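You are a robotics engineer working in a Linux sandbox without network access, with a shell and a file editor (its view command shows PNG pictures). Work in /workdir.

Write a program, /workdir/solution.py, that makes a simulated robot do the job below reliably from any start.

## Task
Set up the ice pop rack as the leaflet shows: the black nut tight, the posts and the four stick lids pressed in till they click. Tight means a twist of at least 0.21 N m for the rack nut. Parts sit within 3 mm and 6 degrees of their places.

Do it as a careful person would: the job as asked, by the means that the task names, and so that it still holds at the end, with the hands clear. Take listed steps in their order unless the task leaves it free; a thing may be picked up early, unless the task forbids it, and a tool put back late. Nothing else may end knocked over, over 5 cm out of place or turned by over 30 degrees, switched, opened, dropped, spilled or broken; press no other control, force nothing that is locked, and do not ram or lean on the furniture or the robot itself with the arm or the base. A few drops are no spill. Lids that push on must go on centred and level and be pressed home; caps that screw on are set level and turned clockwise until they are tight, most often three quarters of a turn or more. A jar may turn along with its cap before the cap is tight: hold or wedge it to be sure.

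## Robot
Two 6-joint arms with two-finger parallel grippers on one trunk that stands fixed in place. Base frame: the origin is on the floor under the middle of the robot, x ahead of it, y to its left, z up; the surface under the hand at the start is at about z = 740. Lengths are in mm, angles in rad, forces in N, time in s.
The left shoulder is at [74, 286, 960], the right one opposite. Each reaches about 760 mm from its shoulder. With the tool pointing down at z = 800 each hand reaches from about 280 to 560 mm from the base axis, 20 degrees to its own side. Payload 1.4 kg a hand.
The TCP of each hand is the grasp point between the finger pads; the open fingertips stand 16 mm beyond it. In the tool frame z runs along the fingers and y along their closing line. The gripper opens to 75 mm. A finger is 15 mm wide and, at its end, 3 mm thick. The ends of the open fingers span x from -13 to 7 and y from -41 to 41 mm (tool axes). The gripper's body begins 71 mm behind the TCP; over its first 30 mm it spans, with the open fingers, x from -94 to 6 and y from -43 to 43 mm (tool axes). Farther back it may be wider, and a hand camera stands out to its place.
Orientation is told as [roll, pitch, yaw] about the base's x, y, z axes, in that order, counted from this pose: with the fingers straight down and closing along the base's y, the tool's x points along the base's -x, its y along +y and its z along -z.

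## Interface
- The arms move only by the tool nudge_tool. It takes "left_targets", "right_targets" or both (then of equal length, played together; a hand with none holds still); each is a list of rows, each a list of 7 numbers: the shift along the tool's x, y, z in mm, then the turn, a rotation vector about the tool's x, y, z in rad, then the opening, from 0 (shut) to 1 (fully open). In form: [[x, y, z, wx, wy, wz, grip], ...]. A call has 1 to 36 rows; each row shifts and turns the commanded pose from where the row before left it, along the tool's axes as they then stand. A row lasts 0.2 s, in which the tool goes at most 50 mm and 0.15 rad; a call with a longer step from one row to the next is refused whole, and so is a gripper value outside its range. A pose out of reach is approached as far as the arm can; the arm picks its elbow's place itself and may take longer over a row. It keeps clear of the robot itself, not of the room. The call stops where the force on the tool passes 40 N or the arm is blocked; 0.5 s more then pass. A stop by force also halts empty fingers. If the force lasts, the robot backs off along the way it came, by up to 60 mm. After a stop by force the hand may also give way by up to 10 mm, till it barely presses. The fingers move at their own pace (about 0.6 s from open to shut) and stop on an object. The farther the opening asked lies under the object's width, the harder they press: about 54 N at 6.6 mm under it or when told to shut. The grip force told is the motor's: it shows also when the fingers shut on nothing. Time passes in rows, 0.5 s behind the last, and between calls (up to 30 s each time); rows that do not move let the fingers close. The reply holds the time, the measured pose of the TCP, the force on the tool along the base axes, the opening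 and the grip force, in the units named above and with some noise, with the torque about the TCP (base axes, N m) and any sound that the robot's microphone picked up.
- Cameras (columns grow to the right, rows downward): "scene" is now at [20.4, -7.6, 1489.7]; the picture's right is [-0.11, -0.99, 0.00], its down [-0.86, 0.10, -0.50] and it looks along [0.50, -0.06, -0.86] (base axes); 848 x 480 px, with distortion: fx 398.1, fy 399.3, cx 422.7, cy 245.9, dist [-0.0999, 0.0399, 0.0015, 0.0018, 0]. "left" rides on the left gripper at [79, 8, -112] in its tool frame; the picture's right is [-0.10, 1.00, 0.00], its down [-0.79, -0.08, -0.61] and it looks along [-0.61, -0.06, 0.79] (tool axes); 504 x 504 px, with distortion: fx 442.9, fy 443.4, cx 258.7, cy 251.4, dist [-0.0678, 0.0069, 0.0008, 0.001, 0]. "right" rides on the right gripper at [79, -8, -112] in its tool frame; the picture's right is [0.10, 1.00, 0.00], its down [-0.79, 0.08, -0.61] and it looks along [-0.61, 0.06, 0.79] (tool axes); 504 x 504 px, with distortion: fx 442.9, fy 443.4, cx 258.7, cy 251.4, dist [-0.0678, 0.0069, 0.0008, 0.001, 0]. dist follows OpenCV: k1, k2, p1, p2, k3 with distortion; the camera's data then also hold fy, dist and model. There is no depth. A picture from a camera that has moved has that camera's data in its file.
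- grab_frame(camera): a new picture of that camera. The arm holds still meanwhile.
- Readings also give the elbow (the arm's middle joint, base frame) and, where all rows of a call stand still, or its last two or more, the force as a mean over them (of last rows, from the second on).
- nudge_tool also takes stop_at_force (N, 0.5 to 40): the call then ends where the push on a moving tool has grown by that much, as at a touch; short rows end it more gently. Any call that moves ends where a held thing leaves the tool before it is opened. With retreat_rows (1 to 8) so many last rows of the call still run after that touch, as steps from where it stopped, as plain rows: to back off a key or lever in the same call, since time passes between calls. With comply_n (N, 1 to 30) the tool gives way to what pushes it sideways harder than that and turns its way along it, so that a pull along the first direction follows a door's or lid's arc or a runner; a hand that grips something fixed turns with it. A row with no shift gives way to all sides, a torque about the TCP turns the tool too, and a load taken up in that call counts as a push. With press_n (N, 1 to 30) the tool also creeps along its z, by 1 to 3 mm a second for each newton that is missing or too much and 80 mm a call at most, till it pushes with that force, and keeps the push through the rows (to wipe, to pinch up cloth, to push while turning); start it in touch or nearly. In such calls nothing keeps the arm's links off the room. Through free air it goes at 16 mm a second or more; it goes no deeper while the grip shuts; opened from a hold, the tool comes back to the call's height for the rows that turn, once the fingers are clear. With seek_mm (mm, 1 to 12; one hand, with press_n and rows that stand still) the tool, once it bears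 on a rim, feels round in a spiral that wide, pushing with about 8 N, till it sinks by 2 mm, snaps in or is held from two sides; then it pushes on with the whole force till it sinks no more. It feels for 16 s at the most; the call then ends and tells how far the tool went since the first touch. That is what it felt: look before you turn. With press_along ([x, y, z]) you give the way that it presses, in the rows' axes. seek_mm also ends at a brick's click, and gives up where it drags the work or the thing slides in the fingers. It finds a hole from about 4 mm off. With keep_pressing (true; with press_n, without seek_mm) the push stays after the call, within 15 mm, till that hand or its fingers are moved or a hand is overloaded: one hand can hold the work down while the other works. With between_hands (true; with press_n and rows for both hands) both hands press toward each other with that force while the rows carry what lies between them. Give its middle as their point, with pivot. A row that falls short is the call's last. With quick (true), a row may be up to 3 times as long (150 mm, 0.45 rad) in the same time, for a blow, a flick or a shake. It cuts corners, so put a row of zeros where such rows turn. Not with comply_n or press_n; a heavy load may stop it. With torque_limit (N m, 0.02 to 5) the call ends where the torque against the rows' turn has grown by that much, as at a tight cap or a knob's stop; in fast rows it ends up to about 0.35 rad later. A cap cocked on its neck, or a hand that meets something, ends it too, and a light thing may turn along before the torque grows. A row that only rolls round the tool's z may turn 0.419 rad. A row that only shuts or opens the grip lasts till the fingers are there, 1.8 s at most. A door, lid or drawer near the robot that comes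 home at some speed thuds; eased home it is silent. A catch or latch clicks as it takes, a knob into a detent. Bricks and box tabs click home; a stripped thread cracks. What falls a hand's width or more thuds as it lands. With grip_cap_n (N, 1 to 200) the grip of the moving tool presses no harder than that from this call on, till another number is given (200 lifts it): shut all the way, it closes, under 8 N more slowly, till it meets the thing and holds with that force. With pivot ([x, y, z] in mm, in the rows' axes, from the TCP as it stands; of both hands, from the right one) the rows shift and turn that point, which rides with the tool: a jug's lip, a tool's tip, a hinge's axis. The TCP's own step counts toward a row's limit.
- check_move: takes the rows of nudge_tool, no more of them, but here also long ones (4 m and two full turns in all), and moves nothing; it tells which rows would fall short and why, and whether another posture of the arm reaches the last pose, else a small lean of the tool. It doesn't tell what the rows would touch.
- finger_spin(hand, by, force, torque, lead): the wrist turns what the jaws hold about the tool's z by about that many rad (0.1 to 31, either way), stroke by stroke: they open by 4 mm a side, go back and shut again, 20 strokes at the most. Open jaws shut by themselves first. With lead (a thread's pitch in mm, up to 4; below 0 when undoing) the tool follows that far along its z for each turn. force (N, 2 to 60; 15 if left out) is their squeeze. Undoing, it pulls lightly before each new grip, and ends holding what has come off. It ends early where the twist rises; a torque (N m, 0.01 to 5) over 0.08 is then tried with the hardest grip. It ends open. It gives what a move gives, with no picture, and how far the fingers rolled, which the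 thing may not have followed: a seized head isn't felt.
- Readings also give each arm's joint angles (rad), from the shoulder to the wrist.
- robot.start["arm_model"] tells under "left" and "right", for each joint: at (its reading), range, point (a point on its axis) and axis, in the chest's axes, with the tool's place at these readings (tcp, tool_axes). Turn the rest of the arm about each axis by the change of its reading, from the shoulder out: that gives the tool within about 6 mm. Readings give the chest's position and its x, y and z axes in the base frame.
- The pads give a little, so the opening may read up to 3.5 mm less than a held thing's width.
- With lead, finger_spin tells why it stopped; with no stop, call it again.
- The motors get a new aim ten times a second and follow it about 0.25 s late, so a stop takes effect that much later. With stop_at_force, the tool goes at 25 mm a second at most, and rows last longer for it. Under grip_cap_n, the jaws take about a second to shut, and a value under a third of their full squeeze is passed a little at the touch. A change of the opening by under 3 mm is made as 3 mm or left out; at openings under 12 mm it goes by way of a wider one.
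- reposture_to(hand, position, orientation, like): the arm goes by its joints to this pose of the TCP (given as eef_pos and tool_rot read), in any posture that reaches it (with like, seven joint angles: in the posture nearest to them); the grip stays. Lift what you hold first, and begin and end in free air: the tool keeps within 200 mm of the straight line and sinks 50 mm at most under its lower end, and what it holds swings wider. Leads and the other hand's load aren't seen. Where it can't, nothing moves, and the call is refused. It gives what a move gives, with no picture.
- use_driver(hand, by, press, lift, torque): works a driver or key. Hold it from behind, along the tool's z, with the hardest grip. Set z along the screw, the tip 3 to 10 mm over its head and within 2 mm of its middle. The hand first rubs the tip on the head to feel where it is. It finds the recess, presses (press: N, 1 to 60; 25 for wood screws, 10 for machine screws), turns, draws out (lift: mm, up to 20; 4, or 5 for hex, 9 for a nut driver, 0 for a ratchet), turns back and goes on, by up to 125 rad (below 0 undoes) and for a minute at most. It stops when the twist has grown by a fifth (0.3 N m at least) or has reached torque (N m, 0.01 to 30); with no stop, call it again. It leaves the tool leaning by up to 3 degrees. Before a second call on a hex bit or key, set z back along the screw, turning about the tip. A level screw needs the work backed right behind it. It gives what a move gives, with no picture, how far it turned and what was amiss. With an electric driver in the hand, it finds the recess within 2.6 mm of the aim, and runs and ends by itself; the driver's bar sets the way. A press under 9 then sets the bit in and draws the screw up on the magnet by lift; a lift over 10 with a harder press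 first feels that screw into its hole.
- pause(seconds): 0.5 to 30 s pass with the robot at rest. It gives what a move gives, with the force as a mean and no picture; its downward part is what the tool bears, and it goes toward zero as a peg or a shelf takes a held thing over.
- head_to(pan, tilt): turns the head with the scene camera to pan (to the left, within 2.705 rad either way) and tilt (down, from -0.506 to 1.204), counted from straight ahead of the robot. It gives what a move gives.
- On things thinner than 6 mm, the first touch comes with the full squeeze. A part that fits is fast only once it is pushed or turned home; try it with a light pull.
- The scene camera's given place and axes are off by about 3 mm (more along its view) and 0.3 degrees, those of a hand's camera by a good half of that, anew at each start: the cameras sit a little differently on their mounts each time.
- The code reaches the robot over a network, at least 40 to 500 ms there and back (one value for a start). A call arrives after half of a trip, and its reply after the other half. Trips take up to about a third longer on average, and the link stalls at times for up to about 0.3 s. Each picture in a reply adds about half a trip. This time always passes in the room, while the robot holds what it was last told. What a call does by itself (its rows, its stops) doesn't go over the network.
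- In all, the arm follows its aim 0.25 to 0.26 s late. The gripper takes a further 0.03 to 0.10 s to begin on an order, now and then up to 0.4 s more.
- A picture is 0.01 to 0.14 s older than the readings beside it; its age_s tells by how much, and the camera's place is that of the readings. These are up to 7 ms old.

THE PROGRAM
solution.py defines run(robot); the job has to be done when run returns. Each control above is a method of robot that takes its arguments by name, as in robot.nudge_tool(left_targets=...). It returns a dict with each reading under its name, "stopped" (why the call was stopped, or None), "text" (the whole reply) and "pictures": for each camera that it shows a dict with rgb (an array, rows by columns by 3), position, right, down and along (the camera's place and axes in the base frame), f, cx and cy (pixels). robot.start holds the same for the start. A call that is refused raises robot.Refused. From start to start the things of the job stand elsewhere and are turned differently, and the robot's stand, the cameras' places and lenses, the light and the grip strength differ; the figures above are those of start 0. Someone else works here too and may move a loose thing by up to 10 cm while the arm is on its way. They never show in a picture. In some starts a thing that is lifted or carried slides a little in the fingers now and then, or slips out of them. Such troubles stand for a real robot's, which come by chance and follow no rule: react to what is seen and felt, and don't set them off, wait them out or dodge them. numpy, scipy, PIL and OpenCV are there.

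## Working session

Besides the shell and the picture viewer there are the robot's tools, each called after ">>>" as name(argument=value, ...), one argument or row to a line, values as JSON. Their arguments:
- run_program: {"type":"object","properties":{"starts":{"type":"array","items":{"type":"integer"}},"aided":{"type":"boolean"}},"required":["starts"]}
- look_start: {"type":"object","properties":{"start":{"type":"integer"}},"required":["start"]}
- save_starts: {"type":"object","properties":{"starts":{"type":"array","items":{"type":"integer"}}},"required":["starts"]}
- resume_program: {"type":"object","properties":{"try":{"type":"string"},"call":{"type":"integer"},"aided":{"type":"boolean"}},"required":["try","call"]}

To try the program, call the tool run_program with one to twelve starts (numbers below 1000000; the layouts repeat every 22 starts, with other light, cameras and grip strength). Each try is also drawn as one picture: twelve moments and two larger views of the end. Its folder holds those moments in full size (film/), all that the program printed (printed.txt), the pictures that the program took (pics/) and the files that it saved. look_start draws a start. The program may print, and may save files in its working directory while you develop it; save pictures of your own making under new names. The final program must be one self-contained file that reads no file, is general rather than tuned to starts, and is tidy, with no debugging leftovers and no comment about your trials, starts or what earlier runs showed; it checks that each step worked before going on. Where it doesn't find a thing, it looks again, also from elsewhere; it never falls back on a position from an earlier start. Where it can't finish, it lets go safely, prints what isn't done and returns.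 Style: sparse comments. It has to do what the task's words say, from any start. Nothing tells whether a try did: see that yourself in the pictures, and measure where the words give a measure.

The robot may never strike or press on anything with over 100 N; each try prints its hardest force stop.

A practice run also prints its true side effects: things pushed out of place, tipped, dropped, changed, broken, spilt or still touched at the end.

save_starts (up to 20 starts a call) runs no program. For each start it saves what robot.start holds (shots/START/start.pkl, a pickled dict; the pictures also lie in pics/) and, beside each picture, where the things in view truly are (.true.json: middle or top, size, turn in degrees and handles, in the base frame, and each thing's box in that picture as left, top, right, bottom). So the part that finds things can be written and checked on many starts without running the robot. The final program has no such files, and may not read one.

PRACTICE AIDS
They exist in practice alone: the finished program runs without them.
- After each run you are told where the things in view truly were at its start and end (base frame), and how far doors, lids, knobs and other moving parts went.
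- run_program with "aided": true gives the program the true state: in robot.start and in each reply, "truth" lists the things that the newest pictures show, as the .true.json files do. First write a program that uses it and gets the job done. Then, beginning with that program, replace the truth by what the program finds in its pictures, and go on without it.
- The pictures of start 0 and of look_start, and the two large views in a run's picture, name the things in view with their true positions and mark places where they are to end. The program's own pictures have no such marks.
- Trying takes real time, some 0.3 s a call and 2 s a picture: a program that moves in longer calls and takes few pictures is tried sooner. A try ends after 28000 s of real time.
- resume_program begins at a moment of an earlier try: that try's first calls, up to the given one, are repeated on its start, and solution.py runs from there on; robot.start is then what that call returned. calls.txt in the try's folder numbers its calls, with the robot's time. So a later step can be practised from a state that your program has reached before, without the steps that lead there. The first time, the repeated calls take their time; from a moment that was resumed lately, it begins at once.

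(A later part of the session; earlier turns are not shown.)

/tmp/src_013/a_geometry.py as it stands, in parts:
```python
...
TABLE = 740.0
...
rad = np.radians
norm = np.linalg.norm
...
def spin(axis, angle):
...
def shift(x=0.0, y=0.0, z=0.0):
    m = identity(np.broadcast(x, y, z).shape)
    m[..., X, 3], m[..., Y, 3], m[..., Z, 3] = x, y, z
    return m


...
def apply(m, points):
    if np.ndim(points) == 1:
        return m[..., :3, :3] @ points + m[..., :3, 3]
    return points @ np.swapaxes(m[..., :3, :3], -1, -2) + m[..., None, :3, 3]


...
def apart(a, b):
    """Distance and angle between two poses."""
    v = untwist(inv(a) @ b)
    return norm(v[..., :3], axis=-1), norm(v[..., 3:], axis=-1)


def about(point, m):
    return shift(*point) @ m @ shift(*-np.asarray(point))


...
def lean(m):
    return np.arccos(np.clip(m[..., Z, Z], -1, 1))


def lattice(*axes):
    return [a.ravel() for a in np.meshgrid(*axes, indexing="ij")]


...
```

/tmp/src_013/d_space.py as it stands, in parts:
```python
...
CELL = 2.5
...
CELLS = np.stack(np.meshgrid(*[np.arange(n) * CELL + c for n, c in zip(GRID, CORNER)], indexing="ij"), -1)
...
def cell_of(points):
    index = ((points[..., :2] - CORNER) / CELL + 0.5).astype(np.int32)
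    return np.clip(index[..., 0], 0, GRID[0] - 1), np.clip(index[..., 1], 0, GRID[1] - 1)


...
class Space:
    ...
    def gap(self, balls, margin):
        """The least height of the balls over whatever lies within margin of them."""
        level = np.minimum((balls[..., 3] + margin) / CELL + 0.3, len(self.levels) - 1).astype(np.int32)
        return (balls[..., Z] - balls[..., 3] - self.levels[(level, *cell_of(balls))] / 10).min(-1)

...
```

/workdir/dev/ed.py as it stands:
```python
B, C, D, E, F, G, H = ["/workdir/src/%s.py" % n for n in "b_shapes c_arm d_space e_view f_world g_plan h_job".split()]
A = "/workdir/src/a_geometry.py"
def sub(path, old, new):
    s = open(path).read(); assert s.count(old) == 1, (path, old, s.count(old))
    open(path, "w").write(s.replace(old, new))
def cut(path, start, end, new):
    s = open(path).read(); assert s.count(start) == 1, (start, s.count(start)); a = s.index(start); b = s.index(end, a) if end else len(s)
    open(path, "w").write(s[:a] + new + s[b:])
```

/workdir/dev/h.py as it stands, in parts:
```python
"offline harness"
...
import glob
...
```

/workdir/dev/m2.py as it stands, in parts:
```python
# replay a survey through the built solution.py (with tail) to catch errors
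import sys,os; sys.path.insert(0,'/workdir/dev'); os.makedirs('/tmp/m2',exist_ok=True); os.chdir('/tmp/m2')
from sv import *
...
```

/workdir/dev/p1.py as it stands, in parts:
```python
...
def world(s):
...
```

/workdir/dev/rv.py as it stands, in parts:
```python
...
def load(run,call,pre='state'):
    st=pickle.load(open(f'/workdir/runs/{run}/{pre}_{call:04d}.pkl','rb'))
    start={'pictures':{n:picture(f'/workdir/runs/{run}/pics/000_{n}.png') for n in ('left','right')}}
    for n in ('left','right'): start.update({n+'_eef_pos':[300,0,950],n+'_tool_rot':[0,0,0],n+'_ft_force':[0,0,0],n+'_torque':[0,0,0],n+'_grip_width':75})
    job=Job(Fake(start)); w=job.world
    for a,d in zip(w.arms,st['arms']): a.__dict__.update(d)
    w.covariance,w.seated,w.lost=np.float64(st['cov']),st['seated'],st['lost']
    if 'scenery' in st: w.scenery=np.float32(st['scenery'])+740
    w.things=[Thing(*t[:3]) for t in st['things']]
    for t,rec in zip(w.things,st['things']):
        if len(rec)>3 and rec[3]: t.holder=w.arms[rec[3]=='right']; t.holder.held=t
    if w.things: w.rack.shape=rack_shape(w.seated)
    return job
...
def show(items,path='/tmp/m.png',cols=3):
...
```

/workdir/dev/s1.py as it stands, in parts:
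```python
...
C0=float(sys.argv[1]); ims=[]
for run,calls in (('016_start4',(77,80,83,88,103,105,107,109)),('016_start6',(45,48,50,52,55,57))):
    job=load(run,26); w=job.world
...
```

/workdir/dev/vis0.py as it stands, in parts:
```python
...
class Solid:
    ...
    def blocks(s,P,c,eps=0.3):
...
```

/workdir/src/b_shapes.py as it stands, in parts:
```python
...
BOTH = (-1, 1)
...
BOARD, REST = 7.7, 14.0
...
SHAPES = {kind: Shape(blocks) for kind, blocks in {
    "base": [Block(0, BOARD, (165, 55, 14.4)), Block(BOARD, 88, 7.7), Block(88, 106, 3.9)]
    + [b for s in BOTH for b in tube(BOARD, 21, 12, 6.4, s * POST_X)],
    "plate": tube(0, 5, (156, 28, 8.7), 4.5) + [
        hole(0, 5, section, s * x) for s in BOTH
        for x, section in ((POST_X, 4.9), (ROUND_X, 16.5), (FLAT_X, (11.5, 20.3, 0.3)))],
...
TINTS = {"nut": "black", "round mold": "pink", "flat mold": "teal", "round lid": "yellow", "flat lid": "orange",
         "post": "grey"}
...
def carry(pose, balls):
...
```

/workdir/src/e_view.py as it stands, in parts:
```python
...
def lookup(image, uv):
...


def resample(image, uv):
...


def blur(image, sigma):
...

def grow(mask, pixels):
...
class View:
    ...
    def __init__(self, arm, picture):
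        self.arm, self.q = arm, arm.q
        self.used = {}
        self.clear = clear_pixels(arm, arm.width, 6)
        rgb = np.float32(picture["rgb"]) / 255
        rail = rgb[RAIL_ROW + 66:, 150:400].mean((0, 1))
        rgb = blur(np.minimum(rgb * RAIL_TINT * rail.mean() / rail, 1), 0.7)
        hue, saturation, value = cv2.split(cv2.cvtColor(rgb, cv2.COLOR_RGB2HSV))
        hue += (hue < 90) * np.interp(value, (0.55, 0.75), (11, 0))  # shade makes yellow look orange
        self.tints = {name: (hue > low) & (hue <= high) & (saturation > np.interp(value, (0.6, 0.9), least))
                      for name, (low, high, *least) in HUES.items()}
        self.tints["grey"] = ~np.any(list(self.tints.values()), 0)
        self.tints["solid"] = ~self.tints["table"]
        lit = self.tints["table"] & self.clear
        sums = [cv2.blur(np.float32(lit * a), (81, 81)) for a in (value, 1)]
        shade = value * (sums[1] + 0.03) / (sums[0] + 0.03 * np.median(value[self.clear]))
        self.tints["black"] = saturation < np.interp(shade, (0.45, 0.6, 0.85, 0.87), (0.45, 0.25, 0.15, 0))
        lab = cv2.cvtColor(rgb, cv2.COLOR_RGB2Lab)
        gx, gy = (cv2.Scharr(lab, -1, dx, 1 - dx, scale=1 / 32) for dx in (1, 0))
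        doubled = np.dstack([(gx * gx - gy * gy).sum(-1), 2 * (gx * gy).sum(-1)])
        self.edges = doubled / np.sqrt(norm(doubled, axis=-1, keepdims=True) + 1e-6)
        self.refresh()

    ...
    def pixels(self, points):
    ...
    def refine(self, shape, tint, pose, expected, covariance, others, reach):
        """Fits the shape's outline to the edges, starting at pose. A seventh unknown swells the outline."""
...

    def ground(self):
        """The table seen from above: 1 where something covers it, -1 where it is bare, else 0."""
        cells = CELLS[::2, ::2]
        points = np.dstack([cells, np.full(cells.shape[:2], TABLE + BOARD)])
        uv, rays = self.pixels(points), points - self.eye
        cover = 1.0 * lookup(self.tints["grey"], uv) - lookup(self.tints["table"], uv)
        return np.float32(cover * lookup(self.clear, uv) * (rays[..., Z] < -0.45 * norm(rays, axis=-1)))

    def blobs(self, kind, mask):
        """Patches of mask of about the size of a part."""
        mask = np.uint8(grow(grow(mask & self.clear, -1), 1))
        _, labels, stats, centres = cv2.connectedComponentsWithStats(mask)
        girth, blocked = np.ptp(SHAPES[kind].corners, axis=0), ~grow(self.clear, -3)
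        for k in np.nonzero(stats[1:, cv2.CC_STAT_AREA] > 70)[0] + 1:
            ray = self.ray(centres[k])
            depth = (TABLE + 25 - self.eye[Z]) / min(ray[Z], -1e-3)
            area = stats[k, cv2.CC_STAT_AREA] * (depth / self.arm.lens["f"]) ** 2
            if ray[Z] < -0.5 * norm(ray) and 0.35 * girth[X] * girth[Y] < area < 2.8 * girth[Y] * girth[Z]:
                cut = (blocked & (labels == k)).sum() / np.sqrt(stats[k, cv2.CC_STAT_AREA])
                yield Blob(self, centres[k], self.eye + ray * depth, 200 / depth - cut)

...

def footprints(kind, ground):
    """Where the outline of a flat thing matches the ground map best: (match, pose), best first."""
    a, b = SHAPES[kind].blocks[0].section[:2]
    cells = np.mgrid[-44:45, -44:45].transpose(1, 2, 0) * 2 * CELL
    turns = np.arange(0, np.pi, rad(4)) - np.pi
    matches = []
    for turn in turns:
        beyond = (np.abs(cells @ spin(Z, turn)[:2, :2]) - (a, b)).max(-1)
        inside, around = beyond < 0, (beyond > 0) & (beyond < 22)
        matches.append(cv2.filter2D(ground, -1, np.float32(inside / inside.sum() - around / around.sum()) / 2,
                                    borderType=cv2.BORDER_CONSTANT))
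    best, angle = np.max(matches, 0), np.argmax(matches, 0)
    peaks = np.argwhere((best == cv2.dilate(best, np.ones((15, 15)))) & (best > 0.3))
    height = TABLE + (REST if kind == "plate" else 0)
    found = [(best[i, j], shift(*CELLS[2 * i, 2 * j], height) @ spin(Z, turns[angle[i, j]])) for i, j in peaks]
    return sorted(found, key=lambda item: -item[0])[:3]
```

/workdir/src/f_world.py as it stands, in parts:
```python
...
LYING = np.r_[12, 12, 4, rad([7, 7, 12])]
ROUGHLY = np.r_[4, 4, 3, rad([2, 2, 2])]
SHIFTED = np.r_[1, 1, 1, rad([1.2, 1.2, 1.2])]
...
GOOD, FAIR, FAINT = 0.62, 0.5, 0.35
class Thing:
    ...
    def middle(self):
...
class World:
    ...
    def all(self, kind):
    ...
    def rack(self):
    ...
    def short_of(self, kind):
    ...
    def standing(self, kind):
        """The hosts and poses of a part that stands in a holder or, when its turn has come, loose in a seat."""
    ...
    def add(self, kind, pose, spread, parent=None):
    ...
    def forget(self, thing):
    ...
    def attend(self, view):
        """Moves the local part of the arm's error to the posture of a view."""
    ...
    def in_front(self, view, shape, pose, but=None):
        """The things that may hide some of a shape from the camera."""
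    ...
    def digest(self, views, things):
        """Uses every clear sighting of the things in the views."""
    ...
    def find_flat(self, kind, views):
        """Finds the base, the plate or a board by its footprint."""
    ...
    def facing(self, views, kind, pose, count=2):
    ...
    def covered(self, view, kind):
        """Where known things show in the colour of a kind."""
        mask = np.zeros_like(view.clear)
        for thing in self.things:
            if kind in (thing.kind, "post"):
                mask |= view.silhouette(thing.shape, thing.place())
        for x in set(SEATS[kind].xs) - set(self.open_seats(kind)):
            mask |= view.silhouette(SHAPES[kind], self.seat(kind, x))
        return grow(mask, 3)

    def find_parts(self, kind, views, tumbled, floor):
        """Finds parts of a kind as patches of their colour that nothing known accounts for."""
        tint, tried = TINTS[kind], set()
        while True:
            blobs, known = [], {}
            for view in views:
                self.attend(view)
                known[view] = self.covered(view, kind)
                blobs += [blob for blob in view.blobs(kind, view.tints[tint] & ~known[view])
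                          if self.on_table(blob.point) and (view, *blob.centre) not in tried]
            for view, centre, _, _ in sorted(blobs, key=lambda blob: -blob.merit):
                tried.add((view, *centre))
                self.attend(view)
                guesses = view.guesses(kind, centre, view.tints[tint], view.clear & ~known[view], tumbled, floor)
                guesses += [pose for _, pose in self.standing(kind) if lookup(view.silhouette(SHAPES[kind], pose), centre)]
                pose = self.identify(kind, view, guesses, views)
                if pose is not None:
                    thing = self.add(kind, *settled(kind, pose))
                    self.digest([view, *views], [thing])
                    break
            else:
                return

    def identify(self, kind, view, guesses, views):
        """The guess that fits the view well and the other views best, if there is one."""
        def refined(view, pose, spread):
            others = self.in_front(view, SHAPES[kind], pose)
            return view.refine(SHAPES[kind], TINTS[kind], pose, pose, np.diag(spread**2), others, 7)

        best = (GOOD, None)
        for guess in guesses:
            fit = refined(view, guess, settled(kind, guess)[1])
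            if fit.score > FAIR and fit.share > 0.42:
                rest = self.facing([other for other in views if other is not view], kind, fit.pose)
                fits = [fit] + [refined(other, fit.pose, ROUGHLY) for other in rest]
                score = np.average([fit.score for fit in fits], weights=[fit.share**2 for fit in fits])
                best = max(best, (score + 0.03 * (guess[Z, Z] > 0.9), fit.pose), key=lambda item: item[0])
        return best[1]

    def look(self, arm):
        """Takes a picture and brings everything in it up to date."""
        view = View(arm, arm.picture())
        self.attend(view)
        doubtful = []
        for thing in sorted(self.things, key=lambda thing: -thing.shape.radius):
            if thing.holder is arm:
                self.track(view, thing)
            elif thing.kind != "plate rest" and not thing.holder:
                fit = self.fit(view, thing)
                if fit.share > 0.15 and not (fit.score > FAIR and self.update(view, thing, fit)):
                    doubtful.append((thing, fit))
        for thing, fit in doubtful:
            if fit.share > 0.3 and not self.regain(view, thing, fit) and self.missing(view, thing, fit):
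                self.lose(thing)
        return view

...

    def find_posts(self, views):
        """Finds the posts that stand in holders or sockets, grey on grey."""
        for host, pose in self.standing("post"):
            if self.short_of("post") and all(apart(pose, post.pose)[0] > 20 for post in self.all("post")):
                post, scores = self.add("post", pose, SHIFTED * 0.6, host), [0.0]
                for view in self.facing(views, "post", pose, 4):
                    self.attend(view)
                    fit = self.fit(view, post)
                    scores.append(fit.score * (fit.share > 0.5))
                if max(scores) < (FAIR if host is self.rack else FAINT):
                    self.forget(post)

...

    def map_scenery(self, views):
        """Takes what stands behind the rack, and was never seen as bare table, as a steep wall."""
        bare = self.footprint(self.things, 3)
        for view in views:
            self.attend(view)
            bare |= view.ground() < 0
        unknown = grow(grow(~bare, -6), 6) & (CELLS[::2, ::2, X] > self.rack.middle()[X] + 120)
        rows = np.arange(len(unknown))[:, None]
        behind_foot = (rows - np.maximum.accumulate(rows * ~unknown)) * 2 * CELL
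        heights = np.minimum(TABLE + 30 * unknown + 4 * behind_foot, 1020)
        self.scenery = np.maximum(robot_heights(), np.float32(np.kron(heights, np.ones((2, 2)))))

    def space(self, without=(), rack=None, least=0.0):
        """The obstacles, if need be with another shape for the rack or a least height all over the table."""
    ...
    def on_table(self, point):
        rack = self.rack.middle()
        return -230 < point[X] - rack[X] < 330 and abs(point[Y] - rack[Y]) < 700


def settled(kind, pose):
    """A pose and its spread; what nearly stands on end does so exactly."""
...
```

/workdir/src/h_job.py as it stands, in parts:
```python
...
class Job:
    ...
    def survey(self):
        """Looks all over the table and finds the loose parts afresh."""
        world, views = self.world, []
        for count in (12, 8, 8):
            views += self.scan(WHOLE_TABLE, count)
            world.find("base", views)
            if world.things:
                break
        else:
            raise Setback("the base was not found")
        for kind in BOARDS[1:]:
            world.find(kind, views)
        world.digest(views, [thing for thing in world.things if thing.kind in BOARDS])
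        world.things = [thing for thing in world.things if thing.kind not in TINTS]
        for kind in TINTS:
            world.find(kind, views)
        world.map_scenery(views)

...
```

View /tmp/m.png

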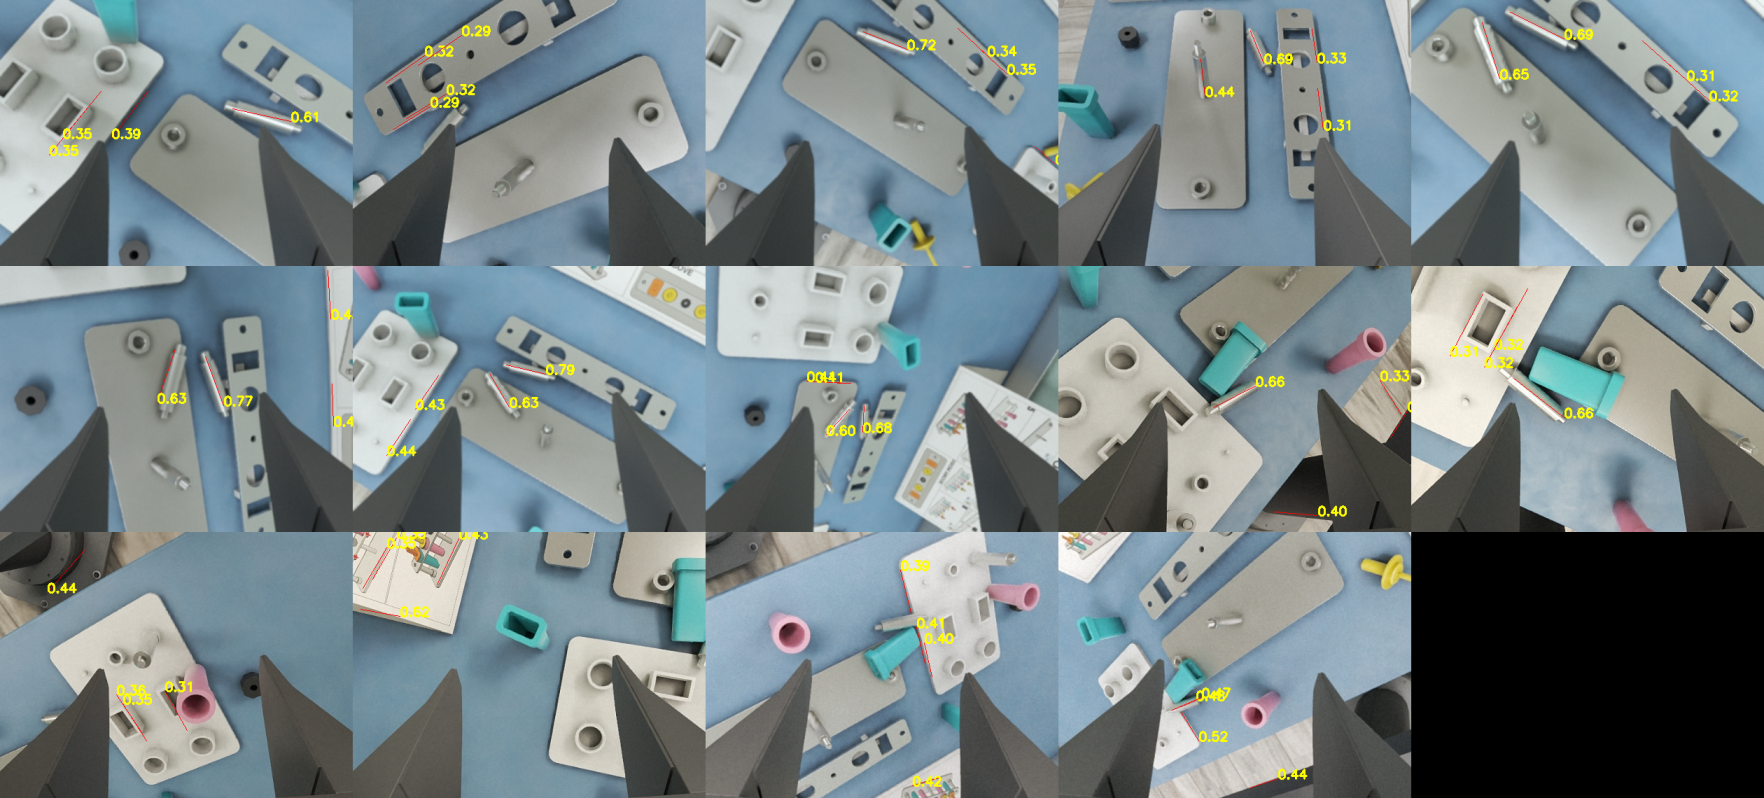

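```bash
cd /workdir/dev && cat > /tmp/e1.py <<'EOF'
import sys; sys.path.insert(0,'/workdir/dev')
from ed import *
sub(E,'''        lab = cv2.cvtColor(rgb, cv2.COLOR_RGB2Lab)
''','''        lab = cv2.cvtColor(rgb, cv2.COLOR_RGB2Lab)
        self.lightness = blur(lab[..., 0], 0.7)
''')
cut(E,'    def ground(self):','    def blobs(self','''    def from_above(self, cells, height):
        """The pixels that show cells at a height, and which of them are seen well."""
        points = np.dstack([cells, np.full(cells.shape[:2], height)])
        uv, rays = self.pixels(points), points - self.eye
        return uv, lookup(self.clear, uv) & (rays[..., Z] < -0.45 * norm(rays, axis=-1))

    def ground(self):
        """The table seen from above: 1 where something covers it, -1 where it is bare, else 0."""
        uv, seen = self.from_above(CELLS[::2, ::2], TABLE + BOARD)
        return np.float32((1.0 * lookup(self.tints["grey"], uv) - lookup(self.tints["table"], uv)) * seen)

    def streaks(self, mask):
        """Patches of mask that are shaded like a lying post: (match, pose with x along the post)."""
        uv, seen = self.from_above(CELLS, TABLE + 13)
        gx, gy = np.gradient(resample(self.lightness, uv))
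        grain = np.dstack([gy * gy - gx * gx, -2 * gx * gy])
        grain *= (seen & lookup(mask, uv))[..., None] / (norm(grain, axis=-1, keepdims=True) + 5)
        cells, turns, matches = np.mgrid[-16:17, -16:17].transpose(1, 2, 0) * CELL, np.arange(24) * np.pi / 24, []
        for turn in turns:
            inside = (np.abs(cells @ spin(Z, turn)[:2, :2]) < (33, 10)).all(-1)
            matches.append(cv2.filter2D(grain @ np.float32([np.cos(2 * turn), np.sin(2 * turn)]), -1, inside / inside.sum()))
        return [(match, shift(z=TABLE + 13) @ pose) for match, pose in peaks(matches, turns, CELLS)]

    def lying(self, streak):
        """Poses of a post that would show as a streak: low or high, level or sloping, either way round."""
        heights, slopes, ends = lattice([9, 16, 27], [-0.2, 0, 0.2], BOTH)
        ray = streak[:3, 3] - self.eye
        raised = shift(*np.outer(ray / ray[Z], TABLE + heights - streak[Z, 3]))
        return raised @ streak @ spin(Y, slopes + ends * np.pi / 2) @ shift(*-SHAPES["post"].middle)

''')
cut(E,'def footprints(kind, ground):',None,'''def peaks(matches, turns, cells):
    """The best places in maps of a match, one map for each turn: (match, pose), best first."""
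    best, which = np.max(matches, 0), np.argmax(matches, 0)
    tops = np.argwhere((best == cv2.dilate(best, np.ones((15, 15)))) & (best > 0.3))
    found = [(best[i, j], shift(*cells[i, j]) @ spin(Z, turns[which[i, j]])) for i, j in tops]
    return sorted(found, key=lambda item: -item[0])


def footprints(kind, ground):
    """Where the outline of a flat thing matches the ground map best: (match, pose)."""
    a, b = SHAPES[kind].blocks[0].section[:2]
    cells = np.mgrid[-44:45, -44:45].transpose(1, 2, 0) * 2 * CELL
    turns = np.arange(0, np.pi, rad(4)) - np.pi
    matches = []
    for turn in turns:
        beyond = (np.abs(cells @ spin(Z, turn)[:2, :2]) - (a, b)).max(-1)
        inside, around = beyond < 0, (beyond > 0) & (beyond < 22)
        matches.append(cv2.filter2D(ground, -1, np.float32(inside / inside.sum() - around / around.sum()) / 2,
                                    borderType=cv2.BORDER_CONSTANT))
    height = TABLE + (REST if kind == "plate" else 0)
    return [(match, shift(z=height) @ pose) for match, pose in peaks(matches, turns, CELLS[::2, ::2])[:3]]
''')
sub(F,'''            if kind in (thing.kind, "post"):
''','''            if thing.kind == kind:
''')
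sub(F,'''                pose = self.identify(kind, view, guesses, views)
                if pose is not None:
                    thing = self.add(kind, *settled(kind, pose))
                    self.digest([view, *views], [thing])
                    break
''','''                if self.identify(kind, view, guesses, views):
                    break
''')
cut(F,'    def identify(self','    def look(self','''    def identify(self, kind, view, guesses, views):
        """Adds a part by the guess that fits the view well and the other views best; False if there is none."""
        def refined(view, pose, spread):
            others = self.in_front(view, shape, pose)
            return view.refine(shape, TINTS[kind], pose, pose, np.diag(spread**2), others, 7)

        shape, found = SHAPES[kind], []
        for guess in guesses:
            fit = refined(view, guess, settled(kind, guess)[1])
            if fit.score > FAIR and fit.share > 0.42:
                rest = self.facing([other for other in views if other is not view], kind, fit.pose)
                fits = [fit] + [refined(other, fit.pose, ROUGHLY) for other in rest]
                score = np.average([fit.score for fit in fits], weights=[fit.share**2 for fit in fits])
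                found.append((score + 0.03 * (guess[Z, Z] > 0.9), fit.pose))
        for score, pose in sorted(found, key=lambda item: -item[0]):
            if score > GOOD and self.space().gap(carry(pose, shape.balls), 5) < 12:
                self.digest([view, *views], [self.add(kind, *settled(kind, pose))])
                return True
        return False

''')
cut(F,'    def find_posts(self','    def map_scenery(self','''    def find_standing_posts(self, views):
        """Finds the posts that stand in holders or sockets, grey on grey."""
        for host, pose in self.standing("post"):
            if self.short_of("post") and all(apart(pose, post.pose)[0] > 20 for post in self.all("post")):
                post, scores = self.add("post", pose, SHIFTED * 0.6, host), [0.0]
                for view in self.facing(views, "post", pose, 4):
                    self.attend(view)
                    fit = self.fit(view, post)
                    scores.append(fit.score * (fit.share > 0.5))
                if max(scores) < (FAIR if host is self.rack or "post" in self.lost else FAINT):
                    self.forget(post)

    def find_lying_posts(self, views):
        leads = []
        for view in views if self.short_of("post") else []:
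            self.attend(view)
            mask = grow(view.tints["grey"], 1) & ~self.covered(view, "post")
            leads += [(match, pose, view) for match, pose in view.streaks(mask) if self.on_table(pose[:3, 3])]
        for _, pose, view in sorted(leads, key=lambda lead: -lead[0])[:8]:
            self.attend(view)
            if self.short_of("post") and not lookup(self.covered(view, "post"), view.pixels(pose[:3, 3])):
                self.identify("post", view, view.lying(pose), views)

    def find(self, kind, views):
        if kind == "post":
            self.find_standing_posts(views)
            self.find_lying_posts(views)
        elif kind in TINTS:
            for tumbled, floor in ((False, 3), (True, 5), (True, 95)):
                if self.short_of(kind):
                    self.find_parts(kind, views, tumbled, TABLE + floor)
        elif self.short_of(kind):
            thing = self.find_flat(kind, views)
            if thing and kind == "plate" and not self.all("plate rest"):
                self.add("plate rest", thing.pose @ shift(z=-REST), np.zeros(6), thing)

''')
sub(F,'''        return -230 < point[X] - rack[X] < 330 and abs(point[Y] - rack[Y]) < 700
''','''        within = -230 < point[X] - rack[X] < 330 and abs(point[Y] - rack[Y]) < 700
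        return within and self.scenery[cell_of(point)] < TABLE + 125
''')
sub(H,'''        world.things = [thing for thing in world.things if thing.kind not in TINTS]
''','''        world.things = [thing for thing in world.things if thing.kind not in TINTS]
        world.map_scenery(views)
''')
EOF
python /tmp/e1.py; grep -n "def shift" -A8 ../src/a_geometry.py; grep -n "def lattice" -A4 ../src/a_geometry.py
cat > s2.py <<'EOF'
from rv import *
items=[]
for run,calls in (('016_start4',(77,80)),('016_start4',(83,85,88,90)),('016_start4',(103,105)),('016_start4',(107,109,111,114)),('016_start6',(45,48)),('016_start6',(50,52,55,57)),('016_start6',(60,62,64,66,68,70,72,75,77,79))):
    job=load(run,26); w=job.world
    w.things=[t for t in w.things if t.kind!='post']; w.lost['post']=0
    vs=[view(job,run,c) for c in calls]; w.digest(vs,w.things)
    t0=time.time(); w.find('post',vs)
    print(run,calls,'%.1fs'%(time.time()-t0))
    for t in w.all('post'):
        print('   ',t.middle(),t.pose[:3,Z],[round(v.used.get(t,0),2) for v in vs],end=' flipped ')
        fl=about(t.middle(),spin(Z,np.pi))@t.pose
        for v in vs:
            w.attend(v); a,b=w.fit(v,t),w.fit(v,t,SHIFTED,fl)
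            if a.share>.4 and lean(t.pose)>1: print('[%.2f %.2f|%.2f %.2f]'%(a.score,b.score,a.rank,b.rank),end='')
        print()
    w.attend(vs[0]); items.append((vs[0],[(t.shape,t.pose) for t in w.all('post')]))
show(items,cols=4); im=cv2.imread('/tmp/m.png'); cv2.imwrite('/tmp/m.png',cv2.resize(im,None,fx=.8,fy=.8,interpolation=cv2.INTER_AREA))
EOF
python s2.py | sed 's/np.float64//g'
```

```text
43:def shift(x=0.0, y=0.0, z=0.0):
44-    m = identity(np.broadcast(x, y, z).shape)
45-    m[..., X, 3], m[..., Y, 3], m[..., Z, 3] = x, y, z
46-    return m
47-
48-
49-def inv(m):
50-    out = identity(m.shape[:-2])
51-    out[..., :3, :3] = np.swapaxes(m[..., :3, :3], -1, -2)
103:def lattice(*axes):
104-    return [a.ravel() for a in np.meshgrid(*axes, indexing="ij")]
105-
106-
107-# ---------------------------------------------------------------- arm kinematics
016_start4 (77, 80) 4.2s
    [544.43 127.26 751.53] [ 0.28 -0.96  0.01] [(0.65), 0] flipped [0.65 0.50|0.59 0.43][0.38 0.28|0.37 0.29]
    [474.57 403.97 747.98] [-0.98  0.11 -0.15] [(0.71), 0] flipped [0.71 0.63|0.67 0.54]
016_start4 (83, 85, 88, 90) 6.6s
    [468.71 194.22 794.61] [-0.  0.  1.] [0, 0, 0, 0] flipped 
016_start4 (103, 105) 4.3s
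016_start4 (107, 109, 111, 114) 5.4s
016_start6 (45, 48) 3.0s
016_start6 (50, 52, 55, 57) 4.3s
    [301.2  343.28 793.5 ] [0. 0. 1.] [0, 0, 0, 0] flipped 
    [557.21  58.99 755.22] [ 0.02 -1.    0.  ] [0, 0, (0.73), (0.86)] flipped [0.70 0.75|0.56 0.62]
016_start6 (60, 62, 64, 66, 68, 70, 72, 75, 77, 79) 9.5s
    [301.36 342.64 793.49] [ 0. -0.  1.] [0, 0, 0, 0, 0, 0, 0, 0, 0, 0] flipped 
```

```bash
cd /workdir/dev && cat > s3.py <<'EOF'
from rv import *
items=[]; shape=SHAPES['post']
for run,calls in (('016_start4',(77,83,88,103,105,107,109)),('016_start6',(45,48,55,57))):
    job=load(run,26); w=job.world
    w.things=[t for t in w.things if t.kind!='post']; w.lost['post']=0
    vs=[view(job,run,c) for c in calls]; w.digest(vs,w.things)
    for v in vs:
        w.attend(v); res=[]
        for m,p in v.streaks(grow(v.tints['grey'],1))[:3]:
            fits=[v.refine(shape,'grey',g,g,np.diag(LYING**2),w.in_front(v,shape,g),7) for g in v.lying(p)]
            f=max(fits,key=lambda f:f.score*(f.share>.42))
            print(run,v.call,'%.2f'%m,p[:2,3],'score %.2f rank %.2f share %.2f'%(f.score,f.rank,f.share),apply(f.pose,shape.middle),f.pose[:3,Z], np.round([x.score for x in fits],2)[::2].max(), np.round([x.score for x in fits],2)[1::2].max())
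            res.append((shape,f.pose))
        items.append((v,res))
show(items,cols=4); im=cv2.imread('/tmp/m.png'); cv2.imwrite('/tmp/m.png',cv2.resize(im,None,fx=.95,fy=.95,interpolation=cv2.INTER_AREA))
EOF
python s3.py | sed 's/np.float64//g'
```

```text
016_start4 77 0.63 [545.  127.5] score 0.67 rank 0.60 share 0.85 [544.49 126.81 752.26] [ 0.26 -0.96  0.05] 0.67 0.57
016_start4 77 0.39 [490.  247.5] score 0.31 rank 0.24 share 1.00 [491.97 243.69 748.91] [-0.98 -0.08  0.16] 0.31 0.29
016_start4 77 0.39 [407.5 365. ] score 0.42 rank 0.43 share 0.61 [406.34 352.57 767.1 ] [-1.   -0.03  0.02] 0.42 0.4
016_start4 83 0.77 [545. 130.] score 0.57 rank 0.49 share 1.00 [542.51 129.46 763.92] [ 0.32 -0.94 -0.15] 0.57 0.46
016_start4 83 0.39 [625. -30.] score 0.64 rank 0.50 share 0.44 [620.39 -27.77 755.81] [ 0.02  1.   -0.02] 0.98 0.98
016_start4 83 0.36 [625.   12.5] score 0.73 rank 0.67 share 0.42 [623.9    2.97 749.28] [ 0.11  0.97 -0.2 ] 0.98 0.98
016_start4 88 0.75 [542.5 132.5] score 0.52 rank 0.43 share 1.00 [541.96 139.63 748.61] [-0.22  0.95 -0.22] 0.49 0.52
016_start4 88 0.50 [462.5  75. ] score 0.65 rank 0.52 share 0.43 [463.01  75.67 753.54] [-0.14  0.95  0.28] 0.7 0.65
016_start4 88 0.36 [767.5 190. ] score 0.44 rank 0.35 share 0.64 [761.17 174.29 767.2 ] [-0.11  0.98  0.18] 0.43 0.44
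016_start4 103 0.72 [557.5 135. ] score 0.52 rank 0.50 share 0.80 [562.24 131.07 752.17] [-0.27  0.96  0.12] 0.45 0.52
016_start4 103 0.69 [502.5 152.5] score 0.65 rank 0.54 share 1.00 [500.36 147.67 756.67] [ 0.44  0.9  -0.05] 0.63 0.65
016_start4 103 0.33 [625.   17.5] score 0.62 rank 0.51 share 0.52 [620.32  15.19 755.74] [-0.01 -1.   -0.  ] 0.62 0.58
016_start4 105 0.80 [560.  132.5] score 0.61 rank 0.54 share 0.96 [560.82 130.79 749.41] [ 0.26 -0.97 -0.05] 0.61 0.52
016_start4 105 0.71 [495.  152.5] score 0.42 rank 0.38 share 1.00 [493.76 148.2  763.89] [-0.46 -0.88  0.11] 0.42 0.35
016_start4 105 0.48 [760.  102.5] score 0.36 rank 0.32 share 1.00 [771.74  95.38 749.31] [-0.17 -0.98  0.14] 0.36 0.34
016_start4 107 0.82 [557.5 135. ] score 0.57 rank 0.53 share 0.87 [561.59 130.74 749.25] [ 0.33 -0.94 -0.12] 0.57 0.5
016_start4 107 0.68 [495.  152.5] score 0.43 rank 0.38 share 0.97 [495.23 147.82 755.14] [-0.43 -0.9  -0.05] 0.43 0.41
016_start4 107 0.47 [387.5 252.5] score 0.31 rank 0.27 share 0.91 [388.4  259.31 749.4 ] [1.   0.01 0.01] 0.29 0.31
016_start4 109 0.74 [555. 140.] score 0.52 rank 0.43 share 0.85 [563.73 127.56 748.92] [ 0.25 -0.97  0.02] 0.52 0.45
016_start4 109 0.68 [797.5 270. ] score 0.39 rank 0.33 share 1.00 [791.27 272.2  768.93] [0.98 0.07 0.21] 0.36 0.39
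016_start4 109 0.67 [502.5 137.5] score 0.49 rank 0.45 share 1.00 [499.98 143.63 754.98] [-0.4  -0.91 -0.06] 0.49 0.46
016_start6 45 0.68 [347.5 182.5] score 0.53 rank 0.47 share 1.00 [348.34 190.69 763.43] [-0.2  -0.97 -0.17] 0.53 0.42
016_start6 45 0.46 [190. 235.] score 0.43 rank 0.34 share 0.80 [190.33 228.87 756.34] [-0.8  -0.59 -0.13] 0.43 0.41
016_start6 45 0.43 [132.5  -5. ] score 0.62 rank 0.46 share 0.43 [128.65  -8.7  757.07] [ 0.13 -0.97  0.18] 0.64 0.66
016_start6 48 0.68 [347.5 182.5] score 0.49 rank 0.48 share 0.78 [347.88 183.9  743.27] [-0.16 -0.98  0.12] 0.49 0.46
016_start6 48 0.37 [397.5 242.5] score 0.21 rank 0.19 share 1.00 [397.06 239.49 769.13] [ 1.    0.05 -0.  ] 0.17 0.21
016_start6 48 0.32 [382.5 277.5] score 0.07 rank 0.08 share 0.69 [383.99 276.62 756.46] [0.98 0.14 0.15] 0.11 0.1
016_start6 55 0.50 [690. 145.] score 0.54 rank 0.44 share 0.70 [682.21 143.19 767.54] [-0.39 -0.92  0.04] 0.54 0.51
016_start6 55 0.44 [400. 210.] score 0.40 rank 0.39 share 0.74 [404.7  206.06 748.89] [-1.   -0.02 -0.04] 0.4 0.36
016_start6 55 0.43 [447.5   5. ] score 0.71 rank 0.71 share 0.43 [430.27  -0.84 766.09] [-0.99 -0.08 -0.14] 0.79 0.71
016_start6 57 0.59 [305. 205.] score 0.43 rank 0.39 share 0.99 [307.21 214.67 751.37] [-0.99  0.08 -0.12] 0.43 0.41
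016_start6 57 0.55 [347.5 190. ] score 0.49 rank 0.43 share 0.82 [348.64 191.24 755.56] [0.15 0.93 0.35] 0.48 0.49
016_start6 57 0.49 [697.5 185. ] score 0.53 rank 0.43 share 1.00 [700.35 186.04 756.31] [ 0.39  0.88 -0.28] 0.43 0.53
```

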